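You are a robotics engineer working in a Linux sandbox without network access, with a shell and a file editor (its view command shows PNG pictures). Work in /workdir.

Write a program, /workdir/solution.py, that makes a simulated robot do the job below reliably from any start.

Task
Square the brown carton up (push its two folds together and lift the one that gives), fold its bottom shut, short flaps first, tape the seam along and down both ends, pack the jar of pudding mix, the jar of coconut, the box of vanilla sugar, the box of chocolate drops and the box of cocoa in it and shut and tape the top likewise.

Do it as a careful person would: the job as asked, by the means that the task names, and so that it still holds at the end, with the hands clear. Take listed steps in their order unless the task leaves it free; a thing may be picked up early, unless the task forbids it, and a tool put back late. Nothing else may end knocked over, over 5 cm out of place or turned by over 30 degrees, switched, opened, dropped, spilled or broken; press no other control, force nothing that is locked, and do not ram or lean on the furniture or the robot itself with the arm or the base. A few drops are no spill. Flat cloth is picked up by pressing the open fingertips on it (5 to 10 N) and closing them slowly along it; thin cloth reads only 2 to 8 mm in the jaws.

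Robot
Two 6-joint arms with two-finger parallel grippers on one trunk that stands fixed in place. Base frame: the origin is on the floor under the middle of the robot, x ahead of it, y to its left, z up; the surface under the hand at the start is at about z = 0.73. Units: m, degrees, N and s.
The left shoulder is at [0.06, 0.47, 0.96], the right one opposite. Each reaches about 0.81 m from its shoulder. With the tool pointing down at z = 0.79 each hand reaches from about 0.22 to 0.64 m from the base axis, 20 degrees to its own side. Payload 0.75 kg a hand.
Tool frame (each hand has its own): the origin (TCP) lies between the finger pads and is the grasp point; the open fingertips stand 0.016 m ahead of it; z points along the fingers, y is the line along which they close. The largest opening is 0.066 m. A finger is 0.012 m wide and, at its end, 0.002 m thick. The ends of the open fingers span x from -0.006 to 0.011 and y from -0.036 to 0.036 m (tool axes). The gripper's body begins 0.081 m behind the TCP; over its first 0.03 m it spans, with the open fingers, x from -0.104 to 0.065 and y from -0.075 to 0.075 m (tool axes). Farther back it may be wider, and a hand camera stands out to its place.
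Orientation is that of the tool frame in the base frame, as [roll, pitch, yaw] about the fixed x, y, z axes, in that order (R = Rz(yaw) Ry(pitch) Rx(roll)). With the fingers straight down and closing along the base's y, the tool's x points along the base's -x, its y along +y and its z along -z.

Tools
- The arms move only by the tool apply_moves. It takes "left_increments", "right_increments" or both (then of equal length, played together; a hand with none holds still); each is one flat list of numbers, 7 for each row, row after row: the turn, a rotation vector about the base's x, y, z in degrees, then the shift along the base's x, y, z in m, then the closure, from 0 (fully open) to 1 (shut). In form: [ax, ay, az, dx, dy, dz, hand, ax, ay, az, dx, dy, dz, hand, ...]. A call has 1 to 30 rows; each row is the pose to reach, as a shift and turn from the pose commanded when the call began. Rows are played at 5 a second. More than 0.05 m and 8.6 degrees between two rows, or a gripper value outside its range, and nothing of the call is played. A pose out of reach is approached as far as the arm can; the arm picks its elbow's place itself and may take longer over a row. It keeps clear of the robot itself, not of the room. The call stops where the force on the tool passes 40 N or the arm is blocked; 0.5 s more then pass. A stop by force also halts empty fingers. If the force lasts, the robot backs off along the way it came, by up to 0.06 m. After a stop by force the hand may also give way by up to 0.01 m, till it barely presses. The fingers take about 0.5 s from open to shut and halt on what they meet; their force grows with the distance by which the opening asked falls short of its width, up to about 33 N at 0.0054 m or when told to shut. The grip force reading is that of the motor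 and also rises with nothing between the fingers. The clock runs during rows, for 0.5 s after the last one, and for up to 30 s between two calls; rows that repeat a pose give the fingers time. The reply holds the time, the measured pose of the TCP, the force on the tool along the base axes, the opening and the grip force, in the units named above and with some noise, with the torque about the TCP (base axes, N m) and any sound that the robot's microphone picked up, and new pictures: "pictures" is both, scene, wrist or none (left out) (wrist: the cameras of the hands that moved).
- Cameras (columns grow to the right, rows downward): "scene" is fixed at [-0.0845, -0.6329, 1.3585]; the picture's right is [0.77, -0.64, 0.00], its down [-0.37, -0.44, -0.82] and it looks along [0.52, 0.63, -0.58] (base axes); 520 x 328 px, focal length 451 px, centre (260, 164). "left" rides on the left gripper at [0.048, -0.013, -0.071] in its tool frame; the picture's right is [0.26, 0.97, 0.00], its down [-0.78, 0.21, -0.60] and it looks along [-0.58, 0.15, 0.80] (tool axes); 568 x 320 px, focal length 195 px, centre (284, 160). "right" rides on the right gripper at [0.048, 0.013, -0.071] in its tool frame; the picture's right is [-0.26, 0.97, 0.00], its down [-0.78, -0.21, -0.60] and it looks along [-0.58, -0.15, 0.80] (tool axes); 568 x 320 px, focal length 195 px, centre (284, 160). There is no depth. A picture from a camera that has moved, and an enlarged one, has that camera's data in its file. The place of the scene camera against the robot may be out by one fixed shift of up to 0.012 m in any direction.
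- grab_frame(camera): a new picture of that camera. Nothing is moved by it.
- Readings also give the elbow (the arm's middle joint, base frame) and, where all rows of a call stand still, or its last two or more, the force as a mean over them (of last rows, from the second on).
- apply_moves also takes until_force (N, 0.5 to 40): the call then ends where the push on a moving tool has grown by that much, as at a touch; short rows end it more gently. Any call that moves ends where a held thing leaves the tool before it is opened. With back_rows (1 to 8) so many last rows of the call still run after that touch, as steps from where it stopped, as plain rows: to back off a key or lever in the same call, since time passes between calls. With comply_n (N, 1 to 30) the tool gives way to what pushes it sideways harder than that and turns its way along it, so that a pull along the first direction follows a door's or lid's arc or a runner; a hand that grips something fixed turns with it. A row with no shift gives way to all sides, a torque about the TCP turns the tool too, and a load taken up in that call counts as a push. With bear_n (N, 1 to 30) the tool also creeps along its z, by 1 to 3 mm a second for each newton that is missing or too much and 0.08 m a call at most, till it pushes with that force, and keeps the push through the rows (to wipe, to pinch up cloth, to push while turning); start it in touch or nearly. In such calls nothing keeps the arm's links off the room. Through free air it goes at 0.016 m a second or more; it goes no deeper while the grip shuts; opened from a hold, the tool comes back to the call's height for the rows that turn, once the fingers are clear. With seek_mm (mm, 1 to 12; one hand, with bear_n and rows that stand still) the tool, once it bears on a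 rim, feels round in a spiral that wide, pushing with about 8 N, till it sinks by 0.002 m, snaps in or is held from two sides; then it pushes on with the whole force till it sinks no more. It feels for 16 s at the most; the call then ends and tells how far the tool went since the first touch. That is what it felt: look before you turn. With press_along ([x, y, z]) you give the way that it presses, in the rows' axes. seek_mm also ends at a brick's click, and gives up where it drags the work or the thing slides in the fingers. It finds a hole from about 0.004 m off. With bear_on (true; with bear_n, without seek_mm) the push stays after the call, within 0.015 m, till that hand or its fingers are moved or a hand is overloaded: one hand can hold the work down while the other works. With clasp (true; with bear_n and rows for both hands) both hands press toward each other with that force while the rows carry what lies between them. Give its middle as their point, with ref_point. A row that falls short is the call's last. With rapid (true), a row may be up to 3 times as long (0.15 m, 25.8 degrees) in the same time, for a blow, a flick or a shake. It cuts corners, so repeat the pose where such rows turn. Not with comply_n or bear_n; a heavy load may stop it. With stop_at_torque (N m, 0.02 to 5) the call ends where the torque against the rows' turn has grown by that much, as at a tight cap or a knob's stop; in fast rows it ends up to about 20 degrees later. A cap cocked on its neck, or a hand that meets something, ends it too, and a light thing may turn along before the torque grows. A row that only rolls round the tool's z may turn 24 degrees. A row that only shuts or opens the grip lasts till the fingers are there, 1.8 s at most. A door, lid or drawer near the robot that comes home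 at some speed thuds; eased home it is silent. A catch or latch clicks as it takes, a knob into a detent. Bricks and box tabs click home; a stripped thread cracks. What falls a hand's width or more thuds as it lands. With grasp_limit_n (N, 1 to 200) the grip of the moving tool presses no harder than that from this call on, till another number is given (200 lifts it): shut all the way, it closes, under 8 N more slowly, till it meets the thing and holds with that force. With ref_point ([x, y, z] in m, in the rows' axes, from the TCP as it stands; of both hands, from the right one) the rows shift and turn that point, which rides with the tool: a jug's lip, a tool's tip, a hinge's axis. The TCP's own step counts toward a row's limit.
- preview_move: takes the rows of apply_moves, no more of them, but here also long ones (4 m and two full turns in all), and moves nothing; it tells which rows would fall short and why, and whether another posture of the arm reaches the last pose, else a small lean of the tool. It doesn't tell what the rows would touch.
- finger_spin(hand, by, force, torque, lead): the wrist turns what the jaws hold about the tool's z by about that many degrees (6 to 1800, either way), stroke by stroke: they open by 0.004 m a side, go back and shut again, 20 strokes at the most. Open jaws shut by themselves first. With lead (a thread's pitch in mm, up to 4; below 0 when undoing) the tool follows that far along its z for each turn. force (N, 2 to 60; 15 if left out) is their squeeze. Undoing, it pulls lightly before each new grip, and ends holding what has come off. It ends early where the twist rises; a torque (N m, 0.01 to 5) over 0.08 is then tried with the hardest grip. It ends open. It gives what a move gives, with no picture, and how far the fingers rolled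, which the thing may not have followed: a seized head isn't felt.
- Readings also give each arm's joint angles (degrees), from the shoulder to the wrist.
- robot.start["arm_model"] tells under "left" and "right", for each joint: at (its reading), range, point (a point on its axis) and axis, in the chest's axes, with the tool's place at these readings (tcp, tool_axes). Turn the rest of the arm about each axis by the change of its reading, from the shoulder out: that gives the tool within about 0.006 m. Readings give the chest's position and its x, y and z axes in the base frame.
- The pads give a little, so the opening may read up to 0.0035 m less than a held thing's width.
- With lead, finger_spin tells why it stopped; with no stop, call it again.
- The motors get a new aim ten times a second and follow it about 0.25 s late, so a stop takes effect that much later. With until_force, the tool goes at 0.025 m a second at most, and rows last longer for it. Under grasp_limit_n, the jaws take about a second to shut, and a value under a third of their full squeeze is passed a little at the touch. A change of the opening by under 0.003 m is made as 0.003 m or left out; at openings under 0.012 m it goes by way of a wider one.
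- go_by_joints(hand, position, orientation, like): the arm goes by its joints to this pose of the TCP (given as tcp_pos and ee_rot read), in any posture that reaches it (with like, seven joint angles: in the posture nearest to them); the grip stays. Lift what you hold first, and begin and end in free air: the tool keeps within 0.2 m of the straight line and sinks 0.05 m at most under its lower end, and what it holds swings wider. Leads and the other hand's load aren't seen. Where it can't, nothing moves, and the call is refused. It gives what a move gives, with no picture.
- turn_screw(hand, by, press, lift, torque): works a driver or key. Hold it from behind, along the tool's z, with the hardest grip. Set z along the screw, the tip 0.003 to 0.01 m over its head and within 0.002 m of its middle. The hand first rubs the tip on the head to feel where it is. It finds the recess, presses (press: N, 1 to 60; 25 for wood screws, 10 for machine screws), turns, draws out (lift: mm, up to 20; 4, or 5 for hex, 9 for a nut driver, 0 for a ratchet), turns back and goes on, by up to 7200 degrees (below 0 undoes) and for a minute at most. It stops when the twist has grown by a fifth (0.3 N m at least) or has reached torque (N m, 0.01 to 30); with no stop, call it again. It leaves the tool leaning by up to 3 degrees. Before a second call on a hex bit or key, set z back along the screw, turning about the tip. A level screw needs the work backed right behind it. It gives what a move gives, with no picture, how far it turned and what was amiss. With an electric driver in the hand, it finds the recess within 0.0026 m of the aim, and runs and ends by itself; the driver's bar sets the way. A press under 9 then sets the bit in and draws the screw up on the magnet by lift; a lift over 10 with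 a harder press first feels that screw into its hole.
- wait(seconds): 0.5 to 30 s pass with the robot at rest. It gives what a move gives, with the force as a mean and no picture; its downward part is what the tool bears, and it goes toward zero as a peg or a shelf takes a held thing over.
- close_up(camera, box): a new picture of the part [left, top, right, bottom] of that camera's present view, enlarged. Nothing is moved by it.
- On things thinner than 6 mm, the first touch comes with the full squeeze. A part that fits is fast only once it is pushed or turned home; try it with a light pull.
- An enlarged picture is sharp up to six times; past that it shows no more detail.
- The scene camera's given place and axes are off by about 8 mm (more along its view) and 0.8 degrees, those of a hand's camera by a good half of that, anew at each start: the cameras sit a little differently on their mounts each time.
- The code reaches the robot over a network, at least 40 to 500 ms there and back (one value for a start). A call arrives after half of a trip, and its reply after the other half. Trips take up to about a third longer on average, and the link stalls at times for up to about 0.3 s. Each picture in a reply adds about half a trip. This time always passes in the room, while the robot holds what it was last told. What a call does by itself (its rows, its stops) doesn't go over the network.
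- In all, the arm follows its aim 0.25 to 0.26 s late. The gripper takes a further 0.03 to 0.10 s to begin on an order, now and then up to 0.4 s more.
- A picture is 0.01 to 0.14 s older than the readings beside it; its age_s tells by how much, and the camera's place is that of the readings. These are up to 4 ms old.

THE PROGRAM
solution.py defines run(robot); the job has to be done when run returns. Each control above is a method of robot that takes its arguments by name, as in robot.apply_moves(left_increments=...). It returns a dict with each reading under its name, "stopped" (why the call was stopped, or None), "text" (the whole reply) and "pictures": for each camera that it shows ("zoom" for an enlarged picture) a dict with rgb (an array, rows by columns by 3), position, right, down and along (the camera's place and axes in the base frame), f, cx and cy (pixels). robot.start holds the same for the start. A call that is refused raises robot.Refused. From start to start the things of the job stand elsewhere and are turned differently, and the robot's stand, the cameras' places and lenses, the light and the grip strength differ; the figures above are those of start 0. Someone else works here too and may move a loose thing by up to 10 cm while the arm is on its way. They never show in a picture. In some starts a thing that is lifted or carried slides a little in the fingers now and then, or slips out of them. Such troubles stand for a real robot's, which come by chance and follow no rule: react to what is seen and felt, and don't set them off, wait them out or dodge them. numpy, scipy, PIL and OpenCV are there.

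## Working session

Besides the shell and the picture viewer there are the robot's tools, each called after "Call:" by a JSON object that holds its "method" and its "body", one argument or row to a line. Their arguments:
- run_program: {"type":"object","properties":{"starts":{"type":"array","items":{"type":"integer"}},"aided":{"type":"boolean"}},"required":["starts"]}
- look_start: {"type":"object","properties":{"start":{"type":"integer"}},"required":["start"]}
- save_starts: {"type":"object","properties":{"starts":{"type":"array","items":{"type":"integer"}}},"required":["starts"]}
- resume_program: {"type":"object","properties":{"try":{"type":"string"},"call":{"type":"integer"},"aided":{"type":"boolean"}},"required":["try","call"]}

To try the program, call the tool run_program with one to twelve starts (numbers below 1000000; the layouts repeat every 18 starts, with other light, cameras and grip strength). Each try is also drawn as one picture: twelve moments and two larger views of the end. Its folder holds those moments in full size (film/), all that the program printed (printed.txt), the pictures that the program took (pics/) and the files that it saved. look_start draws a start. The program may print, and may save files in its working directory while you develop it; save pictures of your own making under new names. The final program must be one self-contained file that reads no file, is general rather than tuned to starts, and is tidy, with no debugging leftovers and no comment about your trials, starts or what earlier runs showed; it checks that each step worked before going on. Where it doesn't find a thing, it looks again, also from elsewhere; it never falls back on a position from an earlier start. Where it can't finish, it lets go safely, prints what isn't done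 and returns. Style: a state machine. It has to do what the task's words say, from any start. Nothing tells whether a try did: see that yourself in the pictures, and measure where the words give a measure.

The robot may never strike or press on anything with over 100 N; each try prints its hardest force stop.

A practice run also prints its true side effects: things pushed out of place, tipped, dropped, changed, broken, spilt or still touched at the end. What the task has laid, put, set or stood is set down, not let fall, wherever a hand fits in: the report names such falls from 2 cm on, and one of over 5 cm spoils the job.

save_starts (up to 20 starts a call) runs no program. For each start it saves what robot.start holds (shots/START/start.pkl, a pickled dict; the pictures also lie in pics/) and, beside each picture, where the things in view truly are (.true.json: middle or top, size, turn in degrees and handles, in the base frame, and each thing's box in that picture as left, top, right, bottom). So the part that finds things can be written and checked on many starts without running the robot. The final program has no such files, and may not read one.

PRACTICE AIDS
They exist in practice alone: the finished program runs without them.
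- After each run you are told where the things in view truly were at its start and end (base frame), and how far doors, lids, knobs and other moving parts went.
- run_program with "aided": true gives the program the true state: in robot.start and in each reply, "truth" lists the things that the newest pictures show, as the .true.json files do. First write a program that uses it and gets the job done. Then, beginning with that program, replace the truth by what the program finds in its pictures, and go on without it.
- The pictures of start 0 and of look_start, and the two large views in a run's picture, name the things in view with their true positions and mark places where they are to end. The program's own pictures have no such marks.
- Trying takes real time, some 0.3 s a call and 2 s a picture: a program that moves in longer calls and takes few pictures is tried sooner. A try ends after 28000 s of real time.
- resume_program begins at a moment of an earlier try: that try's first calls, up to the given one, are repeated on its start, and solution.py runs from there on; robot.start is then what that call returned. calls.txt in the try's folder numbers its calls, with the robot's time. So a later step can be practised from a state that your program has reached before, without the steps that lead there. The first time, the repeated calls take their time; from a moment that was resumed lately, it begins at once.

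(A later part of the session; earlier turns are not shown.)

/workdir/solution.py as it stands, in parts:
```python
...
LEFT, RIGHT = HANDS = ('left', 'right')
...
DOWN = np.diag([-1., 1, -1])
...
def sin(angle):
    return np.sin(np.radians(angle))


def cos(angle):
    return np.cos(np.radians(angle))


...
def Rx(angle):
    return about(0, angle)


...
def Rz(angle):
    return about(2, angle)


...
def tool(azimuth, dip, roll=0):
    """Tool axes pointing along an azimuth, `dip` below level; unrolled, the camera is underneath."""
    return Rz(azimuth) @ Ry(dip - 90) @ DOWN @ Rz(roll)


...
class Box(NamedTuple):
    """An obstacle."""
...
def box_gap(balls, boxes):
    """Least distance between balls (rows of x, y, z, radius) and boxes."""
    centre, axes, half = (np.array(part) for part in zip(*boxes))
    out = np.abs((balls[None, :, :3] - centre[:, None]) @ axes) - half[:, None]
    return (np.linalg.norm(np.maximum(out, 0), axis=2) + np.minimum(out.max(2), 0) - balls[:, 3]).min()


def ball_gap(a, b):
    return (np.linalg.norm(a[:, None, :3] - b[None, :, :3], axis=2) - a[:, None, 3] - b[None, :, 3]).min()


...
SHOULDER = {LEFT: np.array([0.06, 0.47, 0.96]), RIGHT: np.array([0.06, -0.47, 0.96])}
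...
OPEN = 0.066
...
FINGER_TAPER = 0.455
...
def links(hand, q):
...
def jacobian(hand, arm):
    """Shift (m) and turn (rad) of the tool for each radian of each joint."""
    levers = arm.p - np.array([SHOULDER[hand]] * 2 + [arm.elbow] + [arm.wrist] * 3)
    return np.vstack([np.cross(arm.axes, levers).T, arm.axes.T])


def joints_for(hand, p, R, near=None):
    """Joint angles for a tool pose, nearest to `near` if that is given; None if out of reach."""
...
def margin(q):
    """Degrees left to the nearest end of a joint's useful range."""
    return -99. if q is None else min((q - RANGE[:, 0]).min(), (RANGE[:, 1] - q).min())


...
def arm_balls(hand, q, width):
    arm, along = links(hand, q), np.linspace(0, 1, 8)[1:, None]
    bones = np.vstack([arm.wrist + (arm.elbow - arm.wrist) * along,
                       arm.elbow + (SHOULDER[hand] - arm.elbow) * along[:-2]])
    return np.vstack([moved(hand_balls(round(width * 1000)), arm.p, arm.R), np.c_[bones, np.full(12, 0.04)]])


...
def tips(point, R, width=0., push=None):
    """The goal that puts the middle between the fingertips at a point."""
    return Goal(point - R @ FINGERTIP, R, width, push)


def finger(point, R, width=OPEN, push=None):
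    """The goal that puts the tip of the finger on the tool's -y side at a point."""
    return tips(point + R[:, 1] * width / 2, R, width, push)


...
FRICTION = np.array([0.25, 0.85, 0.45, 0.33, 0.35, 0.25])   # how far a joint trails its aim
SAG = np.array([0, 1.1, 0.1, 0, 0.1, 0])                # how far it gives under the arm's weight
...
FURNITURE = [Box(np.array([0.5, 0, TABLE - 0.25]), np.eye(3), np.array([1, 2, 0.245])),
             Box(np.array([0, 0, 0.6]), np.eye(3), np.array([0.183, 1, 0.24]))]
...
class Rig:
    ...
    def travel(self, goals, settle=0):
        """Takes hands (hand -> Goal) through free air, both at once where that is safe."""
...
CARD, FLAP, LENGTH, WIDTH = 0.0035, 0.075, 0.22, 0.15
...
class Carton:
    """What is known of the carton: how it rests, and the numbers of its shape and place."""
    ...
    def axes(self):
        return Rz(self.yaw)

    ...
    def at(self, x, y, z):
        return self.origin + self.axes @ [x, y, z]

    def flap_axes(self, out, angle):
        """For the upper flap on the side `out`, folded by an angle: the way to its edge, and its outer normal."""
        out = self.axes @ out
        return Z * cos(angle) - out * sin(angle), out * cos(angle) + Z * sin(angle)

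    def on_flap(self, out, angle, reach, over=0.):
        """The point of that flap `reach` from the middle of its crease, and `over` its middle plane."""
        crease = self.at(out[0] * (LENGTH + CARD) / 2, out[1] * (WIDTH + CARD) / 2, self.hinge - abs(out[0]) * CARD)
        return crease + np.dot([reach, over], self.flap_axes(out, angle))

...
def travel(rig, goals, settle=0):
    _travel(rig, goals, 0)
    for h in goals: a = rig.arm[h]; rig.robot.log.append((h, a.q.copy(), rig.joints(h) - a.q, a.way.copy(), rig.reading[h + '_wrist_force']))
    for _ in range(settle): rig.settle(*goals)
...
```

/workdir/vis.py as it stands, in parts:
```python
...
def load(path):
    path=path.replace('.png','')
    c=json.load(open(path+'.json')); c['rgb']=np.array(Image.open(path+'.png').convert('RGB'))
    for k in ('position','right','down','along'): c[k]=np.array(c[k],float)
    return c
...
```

View /workdir/runs/074_start3/film.png

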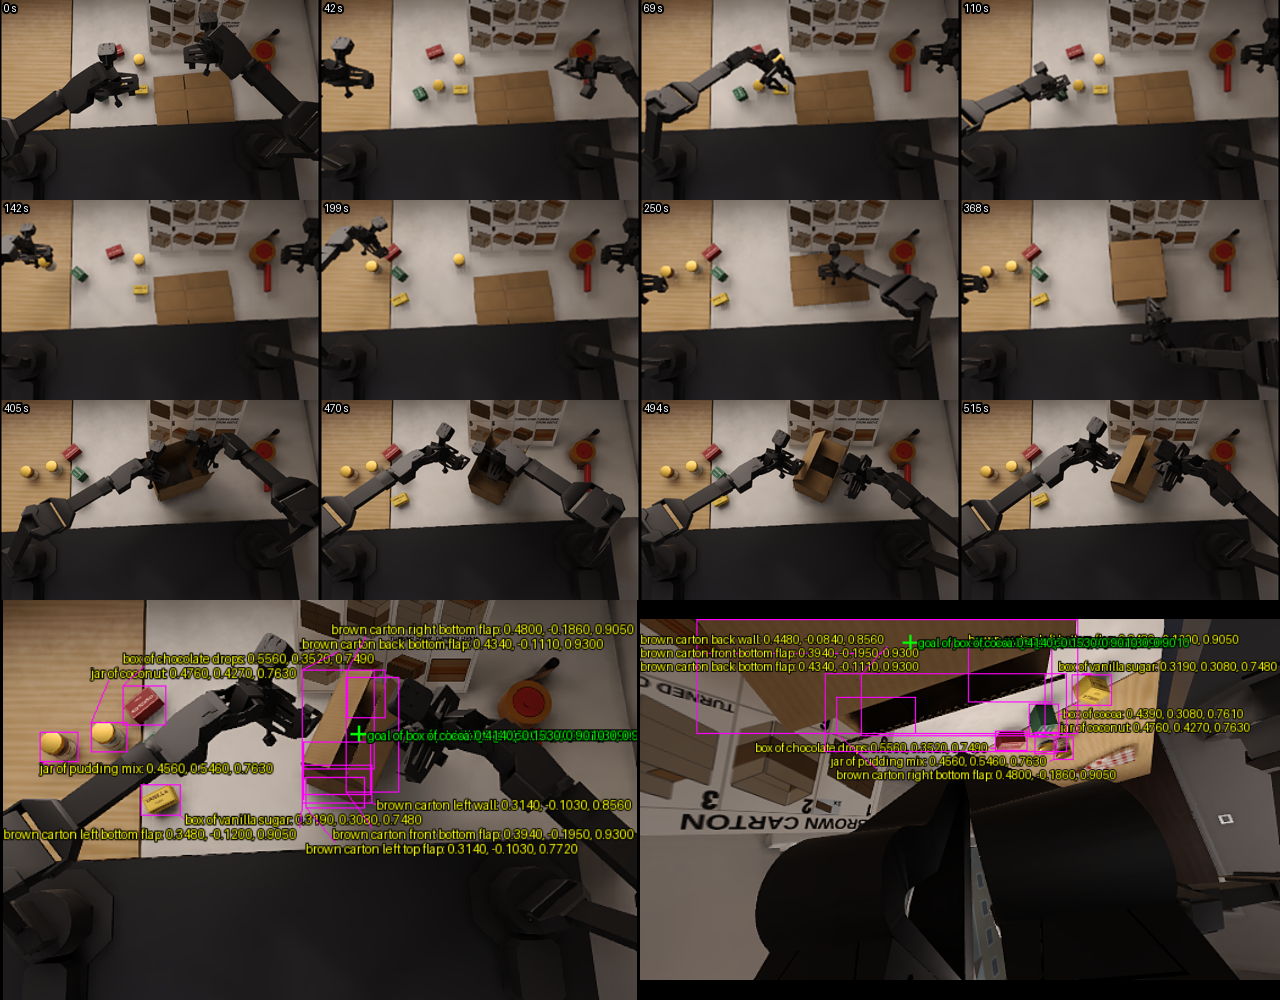

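```bash
cd /workdir; ls runs/*/travel.pkl; cat > t32.py <<'E'
from solution import *
import pickle,glob
L=[]
for f in glob.glob('runs/07[24]*/travel.pkl'):
    d=pickle.load(open(f,'rb')); L+=[(f,)+e for e in d if not any(np.allclose(e[1],o[2]) for o in L)]
print(len(L))
def feats(h,q):
    a=links(h,q); J=jacobian(h,a); out=[]
    for i in range(6):
        pts=[a.elbow,a.wrist,a.p]; o=[SHOULDER[h]]*2+[a.elbow]+[a.wrist]*3
        out.append([np.cross(p-o[i],-Z)@a.axes[i] if (k>=(0 if i<2 else 1 if i==2 else 2)) else 0 for k,p in enumerate(pts)])
    return np.array(out)
F=np.array([feats(e[1],e[2]) for e in L]); E=np.array([e[3] for e in L]); W=np.array([e[4] for e in L])
# error without feed-forward
raw=E-W*FRICTION+SAG
for i in range(6):
    g=F[:,i]@[1,1,1.] if i<2 else F[:,i].sum(1)
    ok=np.abs(W[:,i])>0.9
    for name,A in (('const',np.c_[np.ones(len(g)),W[:,i]]),('load',np.c_[np.ones(len(g)),W[:,i],g,W[:,i]*np.abs(g)])):
        w=np.ones(ok.sum())
        for _ in range(8):
            c=np.linalg.lstsq(A[ok]*w[:,None],raw[ok,i]*w,rcond=None)[0]; r=raw[ok,i]-A[ok]@c; w=1/np.sqrt(1+(r/0.3)**2)
        print(i,name,c.round(2),'sd',r.std().round(2),'mad',np.median(np.abs(r)).round(2),'g',g.min().round(2),g.max().round(2))
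i=1; g=F[:,i].sum(1)
for s in (1,-1):
    m=W[:,i]*s>0.9; o=np.argsort(g[m]); print(s,[(round(a,2),round(b,1)) for a,b in zip(g[m][o][::3].tolist(),raw[m,i][o][::3].tolist())])
E
python t32.py
```

```text
runs/072_start10/travel.pkl
runs/072_start13/travel.pkl
runs/072_start3/travel.pkl
runs/072_start9/travel.pkl
runs/073_start10/travel.pkl
runs/074_start3/travel.pkl
226
0 const [ 0.  -0.2] sd 0.14 mad 0.07 g 0.0 0.0
0 load [ 0.  -0.2  0.   0. ] sd 0.14 mad 0.07 g 0.0 0.0
1 const [ 1.03 -0.85] sd 0.38 mad 0.21 g 0.3 1.55
1 load [ 0.13 -0.39  1.13 -0.7 ] sd 0.21 mad 0.12 g 0.3 1.55
2 const [ 0.27 -0.51] sd 0.3 mad 0.15 g 0.13 0.73
2 load [-0.01 -0.42  0.53 -0.16] sd 0.28 mad 0.14 g 0.13 0.73
3 const [-0.   -0.23] sd 0.57 mad 0.19 g -0.18 0.14
3 load [-0.   -0.15  2.97 -1.14] sd 0.54 mad 0.14 g -0.18 0.14
4 const [ 0.05 -0.28] sd 0.26 mad 0.16 g -0.2 0.13
4 load [ 0.05 -0.26  1.29  0.18] sd 0.24 mad 0.14 g -0.2 0.13
5 const [-0.04 -0.28] sd 0.55 mad 0.18 g -0.0 0.0
5 load [-0.04 -0.28  0.   -0.  ] sd 0.55 mad 0.18 g -0.0 0.0
1 [(0.48, 0.0), (0.54, 0.2), (0.56, -0.1), (0.61, 0.2), (0.62, 0.1), (0.63, -0.1), (0.63, -0.0), (0.66, 0.5), (0.66, -0.6), (0.67, 0.3), (0.67, 0.2), (0.71, 0.0), (0.73, 0.2), (0.73, 0.1), (0.73, 0.0), (0.78, 0.1), (0.88, 0.0), (0.9, 0.2), (0.9, -0.1), (0.91, -0.1), (0.94, 0.1), (0.95, 0.1), (0.98, 0.0), (0.98, 0.0), (1.0, 0.6), (1.01, 0.4), (1.04, 0.4), (1.07, 0.2), (1.09, 0.1), (1.14, 0.2), (1.17, -0.0), (1.2, 0.4), (1.21, -0.1), (1.25, -0.1), (1.26, 0.2), (1.26, 0.6), (1.27, 0.4), (1.32, 0.6), (1.33, 0.3), (1.33, 0.2), (1.33, -0.0), (1.33, 0.2), (1.35, 0.1), (1.36, 0.3), (1.38, 0.1), (1.39, 0.4), (1.4, 0.1), (1.42, -0.2), (1.42, 0.3), (1.43, 0.9), (1.43, -0.1), (1.44, 0.1), (1.45, 0.4), (1.49, -0.4), (1.51, 0.7)]
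-1 [(0.3, 1.0), (0.4, 1.1), (0.46, 1.4), (0.49, 1.3), (0.52, 1.8), (0.54, 1.5), (0.58, 1.6), (0.63, 1.6), (0.66, 1.8), (0.7, 1.8), (0.74, 2.0), (0.75, 2.3), (0.88, 2.1), (0.96, 2.7), (1.04, 2.7), (1.13, 2.9), (1.18, 2.7), (1.22, 2.9), (1.24, 2.7), (1.29, 2.3), (1.33, 2.7)]
```

```bash
cd /workdir; cat > t33.py <<'E'
from solution import *
for H,rest in (('bottom up',76),('upright',68)):
  c=Carton(H,[0.42,-0.145,150,0,0,0,0,0]); t,n,_=c.axes.T
  depth=(LENGTH / 2 - FLAP * sin(rest) - 0.0308) / FINGER_TAPER
  g=tips(c.at(0,0.01,c.hinge-CARD+FLAP*cos(93)-depth),c.axes@Rz(-90)@DOWN); qr=joints_for(RIGHT,g.p,g.R); br=arm_balls(RIGHT,qr,0.06); print(H,'right q',qr.round())
  res=[]
  for az,dip,roll,al in itertools.product(range(115,170,10),(30,38,46,54),(-50,-40,-28,-15,0),(0.035,0.05)):
    R=tool(150+az,dip,roll); gaps=[]; q=None; sp=99
    for f in (-25,20,50,72):
        g=finger(c.on_flap(-Y,f,0.06,0.004)+t*al,R); q=joints_for(LEFT,g.p,g.R,q)
        if q is None: sp=-99; break
        gaps.append(ball_gap(arm_balls(LEFT,q,OPEN),br)); sp=min(sp,margin(q),abs(q[4]))
    if sp>0: res.append((az,dip,roll,al,np.round(gaps,3),round(sp),q.round(),round(box_gap(arm_balls(LEFT,q,OPEN),FURNITURE),3)))
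  for r in res:
    if r[:4]==(145,46,-28,0.035): print('now',*r)
  for r in sorted(res,key=lambda r:-min(r[4].min(),0.025)*1000-min(r[5],15))[:8]: print(*r)
E
python t33.py
```

```text
bottom up right q [ 42.  28.  81.   0.  71. -18.]
now 145 46 -28 0.035 [0.033 0.023 0.012 0.006] 30 [55. 38. 69. 14. 30.  8.] 0.137
125 30 -50 0.05 [0.044 0.034 0.026 0.019] 31 [ 48.  39.  79.  77.  32. -46.] 0.136
125 30 -40 0.05 [0.044 0.035 0.026 0.019] 31 [ 48.  39.  78.  76.  33. -54.] 0.136
135 30 -40 0.05 [0.044 0.035 0.025 0.019] 21 [ 51.  35.  85.  84.  21. -56.] 0.14
135 30 -28 0.05 [0.044 0.035 0.025 0.019] 21 [ 51.  36.  83.  81.  21. -65.] 0.14
135 30 -15 0.05 [0.045 0.036 0.026 0.019] 21 [ 51.  36.  82.  77.  21. -74.] 0.14
135 30 0 0.05 [0.045 0.026 0.023 0.019] 22 [ 51.  36.  80.  73.  22. -84.] 0.14
125 38 -50 0.05 [0.043 0.034 0.025 0.018] 32 [ 49.  38.  74.  55.  34. -24.] 0.136
135 30 -50 0.05 [0.044 0.035 0.025 0.018] 20 [ 51.  35.  86.  87.  20. -49.] 0.14
upright right q [ 42.  35.  86.   0.  59. -18.]
now 145 46 -28 0.035 [0.029 0.018 0.011 0.004] 21 [55. 44. 73. 21. 21.  1.] 0.106
125 30 -15 0.05 [0.04  0.031 0.025 0.018] 23 [ 48.  47.  76.  85.  32. -90.] 0.109
115 30 -50 0.05 [0.039 0.03  0.025 0.017] 19 [ 46.  51.  71.  79.  42. -56.] 0.082
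125 30 -50 0.05 [0.039 0.03  0.024 0.017] 23 [ 48.  47.  80.  92.  31. -63.] 0.082
125 30 -40 0.05 [0.04  0.03  0.024 0.017] 23 [ 48.  47.  79.  90.  31. -70.] 0.089
125 30 -28 0.05 [0.04  0.031 0.024 0.017] 23 [ 48.  47.  77.  88.  32. -80.] 0.099
135 30 -50 0.05 [0.039 0.03  0.024 0.017] 22 [ 51.  43.  87. 111.  22. -75.] 0.082
135 30 -40 0.05 [0.04  0.03  0.024 0.017] 22 [ 51.  43.  86. 108.  22. -82.] 0.089
135 30 -28 0.05 [0.04  0.031 0.024 0.017] 21 [ 51.  43.  85. 105.  21. -91.] 0.099
```

```bash
cd /workdir; cat > t33.py <<'E'
from solution import *
def flapbox(c,out,f):
    d,m=c.flap_axes(out,f); return Box(c.on_flap(out,f,0.0375),np.column_stack([c.axes[:,0],d,m]),np.array([0.111,0.0375,0.002]))
for H,rest in (('bottom up',76),('upright',68)):
 for y,lean in ((0.04,0),(0.045,5),(0.05,5),(0.05,9),(0.055,9)):
  c=Carton(H,[0.42,-0.145,150,0,0,0,0,0]); t,n,_=c.axes.T
  depth=(LENGTH / 2 - FLAP * sin(rest) - 0.0308) / FINGER_TAPER
  g=tips(c.at(0,y,c.hinge-CARD+FLAP*cos(93)-depth),c.axes@Rx(lean)@Rz(90)@DOWN); qr=joints_for(RIGHT,g.p,g.R); br=arm_balls(RIGHT,qr,0.06)
  print(H,y,lean,'right q',qr.round(),'X sweep',round(min(box_gap(br,[flapbox(c,-Y,f)]) for f in range(0,91,5)),4),'Y',round(box_gap(br,[flapbox(c,Y,0)]),4))
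 res=[]
 g=tips(c.at(0,0.048,c.hinge-CARD+FLAP*cos(93)-depth),c.axes@Rx(6)@Rz(90)@DOWN); qr=joints_for(RIGHT,g.p,g.R); br=arm_balls(RIGHT,qr,0.06)
 for az,dip,roll,al in itertools.product(range(125,160,10),(34,40,46),(-40,-28,-15),(0.04,0.055)):
    R=tool(150+az,dip,roll); gaps=[]; q=None; sp=99
    for f in (-25,20,50,72,95):
        g=finger(c.on_flap(-Y,f,0.052,0.004)+t*al,R); q=joints_for(LEFT,g.p,g.R,q)
        if q is None: sp=-99; break
        gaps.append(ball_gap(arm_balls(LEFT,q,OPEN),br)); sp=min(sp,margin(q),abs(q[4]))
    if sp>0: res.append((az,dip,roll,al,np.round(gaps,3),round(sp),q.round(),'y',(R[:,1]@c.axes).round(2)))
 for r in res:
    if r[:4]==(145,46,-28,0.04): print('now',*r)
 for r in sorted(res,key=lambda r:-min(r[4].min(),0.02)*1000-min(r[5],15))[:5]: print(*r)
E
python t33.py
```

```text
bottom up 0.04 0 right q [ 40.  22.  91.   0.  67. 160.] X sweep 0.0072 Y 0.0085
bottom up 0.045 5 right q [ 41.  24.  87.  -2.  73. 162.] X sweep 0.0019 Y 0.0129
bottom up 0.05 5 right q [ 41.  23.  88.  -2.  73. 161.] X sweep 0.0054 Y 0.0088
bottom up 0.05 9 right q [ 41.  26.  84.  -3.  78. 162.] X sweep -0.0018 Y 0.0154
bottom up 0.055 9 right q [ 41.  25.  86.  -3.  78. 162.] X sweep 0.0019 Y 0.0112
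now 145 46 -28 0.04 [0.077 0.04  0.028 0.032 0.04 ] 26 [54. 38. 73. 17. 26.  5.] y [-0.23 -0.92 -0.33]
125 34 -40 0.04 [0.078 0.041 0.029 0.034 0.047] 27 [ 48.  43.  73.  67.  33. -46.] y [-0.42 -0.73 -0.53]
125 34 -40 0.055 [0.083 0.049 0.039 0.043 0.057] 30 [ 48.  40.  78.  70.  32. -50.] y [-0.42 -0.73 -0.53]
125 34 -28 0.04 [0.078 0.041 0.029 0.035 0.048] 27 [ 48.  43.  71.  65.  34. -55.] y [-0.57 -0.72 -0.39]
125 34 -28 0.055 [0.084 0.05  0.039 0.044 0.058] 30 [ 48.  40.  77.  68.  32. -59.] y [-0.57 -0.72 -0.39]
125 34 -15 0.04 [0.079 0.042 0.029 0.035 0.05 ] 27 [ 48.  43.  69.  63.  34. -66.] y [-0.71 -0.67 -0.21]
upright 0.04 0 right q [ 40.  29.  96.   0.  55. 160.] X sweep 0.0022 Y 0.0049
upright 0.045 5 right q [ 41.  31.  92.  -2.  61. 162.] X sweep -0.003 Y 0.0097
upright 0.05 5 right q [ 41.  31.  93.  -2.  61. 162.] X sweep 0.0007 Y 0.0051
upright 0.05 9 right q [ 41.  33.  89.  -3.  66. 163.] X sweep -0.0066 Y 0.0124
upright 0.055 9 right q [ 41.  32.  91.  -3.  65. 163.] X sweep -0.0028 Y 0.0077
now 145 46 -28 0.04 [0.076 0.039 0.024 0.028 0.037] 17 [54. 45. 76. 25. 17. -4.] y [-0.23 -0.92 -0.33]
125 34 -40 0.04 [0.077 0.04  0.025 0.029 0.042] 20 [ 48.  50.  74.  80.  31. -61.] y [-0.42 -0.73 -0.53]
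125 34 -40 0.055 [0.082 0.048 0.036 0.039 0.052] 22 [ 48.  48.  79.  84.  30. -66.] y [-0.42 -0.73 -0.53]
125 34 -28 0.04 [0.077 0.04  0.026 0.029 0.044] 20 [ 48.  50.  72.  77.  31. -70.] y [-0.57 -0.72 -0.39]
125 34 -28 0.055 [0.083 0.049 0.036 0.039 0.052] 22 [ 48.  48.  77.  82.  30. -75.] y [-0.57 -0.72 -0.39]
125 34 -15 0.04 [0.077 0.041 0.026 0.03  0.045] 19 [ 48.  51.  71.  75.  31. -81.] y [-0.71 -0.67 -0.21]
```

```bash
cd /workdir; cut -c1-175 runs/064_start0/printed.txt | grep -v "^TIME" | sed 's/ dq \[[^]]*\]//; s/want//; s/  */ /g' | head -70
```

```text
cut: runs/064_start0/printed.txt: No such file or directory
```

```bash
cd /workdir; ls -d runs/06[0-4]*; cut -c1-175 runs/064_*/printed.txt | grep -v "^TIME" | sed 's/ dq \[[^]]*\]//; s/want//; s/  */ /g' | head -70
```

```text
runs/060_start15
runs/061_start15
runs/062_start15
runs/063_start15
runs/064_start15
 [-140. 0. -52.] at [-139. 2. -55.] off [-3. -6. 15.] p 78 Tq -0.46 op 0.022 
 [-135. 0. -52.] at [-137. -3. -50.] off [-2. -4. 14.] p 78 Tq -0.41 op 0.022 
 seek [-137. 0. -50.] at [-130. 0. -52.] off [-2. -5. 15.] p 78 Tq 0.23 op 0.022 
 seek [-130. 0. -50.] at [-127. 3. -52.] off [-2. -7. 16.] p 78 Tq -0.0 op 0.022 
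 seek [-127. 0. -50.] at [-126. 2. -50.] off [-2. -8. 16.] p 78 Tq 0.39 op 0.022 
 press [-120. 0. -50.] at [-115. -2. -51.] off [-2. -6. 17.] p 78 Tq 0.87 op 0.0224 
 wall [-118. 0. -41.] at [-108. -0. -43.] off [-2. -6. 18.] p 78 Tq 0.77 op 0.0224 rip
 wall [-118. 0. -33.] at [-107. -0. -33.] off [-2. -6. 18.] p 78 Tq 0.74 op 0.0224 rip
 wall [-118. 0. -23.] at [-107. -1. -23.] off [-2. -5. 18.] p 78 Tq 0.72 op 0.0224 
 wall [-118. 0. -13.] at [-107. -1. -14.] off [-2. -5. 19.] p 78 Tq 0.77 op 0.0224 rip
 wall [-118. 0. -4.] at [-106. -2. -3.] off [-2. -3. 18.] p 78 Tq 0.86 op 0.0227 
 wall [-118. 0. 1.] at [-103. -1. 7.] off [-2. -3. 15.] p 78 Tq 0.46 op 0.0227 
 wall [-118. 0. 11.] at [-100. -1. 10.] off [-2. -2. 15.] p 78 Tq 0.36 op 0.0227 
 wall [-118. 0. 14.] at [-99. -1. 15.] off [-2. -1. 14.] p 78 Tq 0.31 op 0.0224 
 wall [-118. 0. 19.] at [-96. -1. 17.] off [-2. -1. 16.] p 78 Tq 0.16 op 0.022 
up bB=90.3 fB=90.0 lB=90.0 rB=90.0 w=89.7 | mid [ 0.422 -0.127 0.856] u [ 0. 0. -1.] v [-0.85 0.53 -0. ] FL [-1. 2. 13.] FR [ -6. -3. -13.] [2. 0. 6.] [ -5. 6. -17.]
 edge [-86. 0. 20.] at [-73. 3. 17.] off [-2. -2. 16.] p 78 Tq -0.4 op 0.022 
mid bB=90.3 fB=90.0 lB=90.0 rB=90.0 w=89.7 | mid [ 0.422 -0.127 0.856] u [ 0. 0. -1.] v [-0.85 0.53 -0. ] FL [ 0. 0. 13.] FR [20. 12. 4.] [ 2. -0. 6.] [ -3. 4. -19.]
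 top [-53. 0. 17.] at [-48. 1. 22.] off [-3. -3. 16.] p 73 Tq -0.09 op 0.022 snap, rip
 top [-28. 0. 22.] at [-22. 1. 22.] off [-5. -4. 16.] p 66 Tq -0.03 op 0.022 rip
 top [-2. 0. 22.] at [ 4. 3. 23.] off [-7. -5. 16.] p 58 Tq 0.06 op 0.022 rip
 top [24. 0. 23.] at [29. -0. 23.] off [-8. -5. 16.] p 51 Tq 0.08 op 0.022 rip
 top [49. 0. 23.] at [50. -0. 23.] off [-8. -5. 16.] p 44 Tq 0.19 op 0.022 rip
TIGHT left -0.009 0.014
rehold bB=86.0 bT=-2.4 fB=86.1 lB=89.5 rB=89.5 w=89.7 | mid [ 0.422 -0.132 0.856] u [-0. 0. -1.] v [-0.84 0.54 0. ] FL [10. -8. 22.] FR [ 0. -6. 1.] [-3. -4. 19.] [ -4. 
 top [70. 0. 23.] at [71. -2. 23.] off [-9. -4. 16.] p 38 Tq 0.11 op 0.022 rip
 top [91. 0. 23.] at [91. -1. 22.] off [-9. -3. 16.] p 32 Tq 0.17 op 0.022 rip
 far [99. 0. 22.] at [98. 2. 22.] off [-9. -5. 16.] p 32 Tq 0.37 op 0.022 rip
 far [106. 0. 22.] at [104. 2. 22.] off [-8. -6. 16.] p 32 Tq 0.38 op 0.022 
 far [112. 0. 22.] at [110. 1. 22.] off [-8. -6. 16.] p 32 Tq 0.41 op 0.022 
 far [118. 0. 22.] at [123. 1. 12.] off [-9. -7. 16.] p 32 Tq -0.32 op 0.0217 
 round [117. 0. 12.] at [119. -1. 15.] off [ 0. -6. 16.] p 32 Tq -0.96 op 0.022 
 down [119. 0. 5.] at [118. -2. 17.] off [ 0. -5. 9.] p 32 Tq -0.69 op 0.022 
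 down [118. 0. 7.] at [118. -3. 16.] off [ 0. -3. 3.] p 32 Tq -0.43 op 0.022 
 down [118. 0. 6.] at [118. -5. 16.] off [ 0. -0. -3.] p 32 Tq 0.0 op 0.022 
 down [118. 0. 6.] at [121. -6. 13.] off [ 0. 3. -7.] p 32 Tq 0.15 op 0.022 
 down [121. 0. 3.] at [122. -5. 11.] off [ 0. 6. -12.] p 32 Tq 0.49 op 0.0217 
 down [122. 0. 1.] at [124. -4. 9.] off [ 0. 9. -17.] p 32 Tq 0.8 op 0.022 
 down [124. 0. -1.] at [126. -3. 6.] off [ 0. 10. -21.] p 32 Tq 0.91 op 0.022 
 down [126. 0. -4.] at [129. -1. 0.] off [ 0. 11. -24.] p 32 Tq 0.89 op 0.0227 
 down [129. 0. -10.] at [132. -1. -5.] off [ 0. 11. -27.] p 32 Tq 0.9 op 0.0231 
 down [132. 0. -15.] at [133. -3. -8.] off [ 0. 13. -31.] p 32 Tq 1.4 op 0.0234 
FAR right [-0.0088 0.0098 0.0237]
 down [133. 0. -18.] at [134. -4. -10.] off [ 0. 15. -36.] p 32 Tq 1.71 op 0.0238 
 down [134. 0. -20.] at [125. 18. -56.] off [ 0. 4. -14.] p 32 Tq -0.1 op 0.0227 
down bB=86.2 bT=-1.1 fB=86.1 lB=89.4 rB=89.5 w=89.8 | mid [ 0.427 -0.134 0.856] u [ 0. 0. -1.] v [-0.86 0.52 -0. ] FL [ 1. 1. 17.] FR [-0. 2. 1.] [ 1. -4. 19.] [ 4. -2.
 cut [125. 0. -56.] at [121. 12. -82.] off [ 0. -3. 2.] p 40 Tq 0.03 op 0.0227 
 cut [121. 0. -82.] at [132. 2. -90.] off [ 0. -4. 6.] p 48 Tq -0.2 op 0.0227 snap
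 cut [132. 0. -90.] at [143. -4. -87.] off [ 0. -2. 5.] p 56 Tq -0.1 op 0.0227 
 cut [143. 0. -87.] at [154. -3. -82.] off [0. 0. 2.] p 64 Tq -0.17 op 0.0227 
 [150. 0. -50.] at [155. 5. -55.] off [-3. -3. 5.] p 50 Tq -0.55 op 0.0227 
 [170. 0. -50.] at [171. 2. -53.] off [-3. -4. 7.] p 50 Tq -0.32 op 0.0227 
 [170. 0. 100.] at [174. -0. 100.] off [-6. -4. 7.] p 50 Tq -0.2 op 0.0227 
clear bB=86.3 bT=0.8 fB=86.1 lB=89.4 rB=89.5 w=89.8 | mid [ 0.425 -0.124 0.856] u [-0. -0. -1.] v [-0.86 0.5 0. ] FL [ 11. -11. 3.] FR [ 1. -14. -11.] [ -3. 3. -15.]
TRAVEL MARGIN right None
Traceback (most recent call last):
 File "solution.py", line 40, in run
 b.travel(R_,*aim(R_,S-T*0.11+z*(H-0.03)+n*0.1,al-30,35,0.3)); rep(b,'view',R_)
 ~~~~~~~~^^^^^^^^^^^^^^^^^^^^^^^^^^^^^^^^^^^^^^^^^^^^^^^^^^^^
 File "/workdir/nav.py", line 46, in travel
 return s.swing({h:s.plan(h,a.q,q)},speed=1.3,**kw)
 ~~~~~~^^^^^^^^^
 File "/workdir/nav.py", line 22, in plan
 r0,r1=s.room(h,q0,other),s.room(h,q1,other); p0,p1=fk(h,q0)[0],fk(h,q1)[0]
 ~~~~~~^^^^^^^^^^^^
 File "/workdir/nav.py", line 18, in room
```

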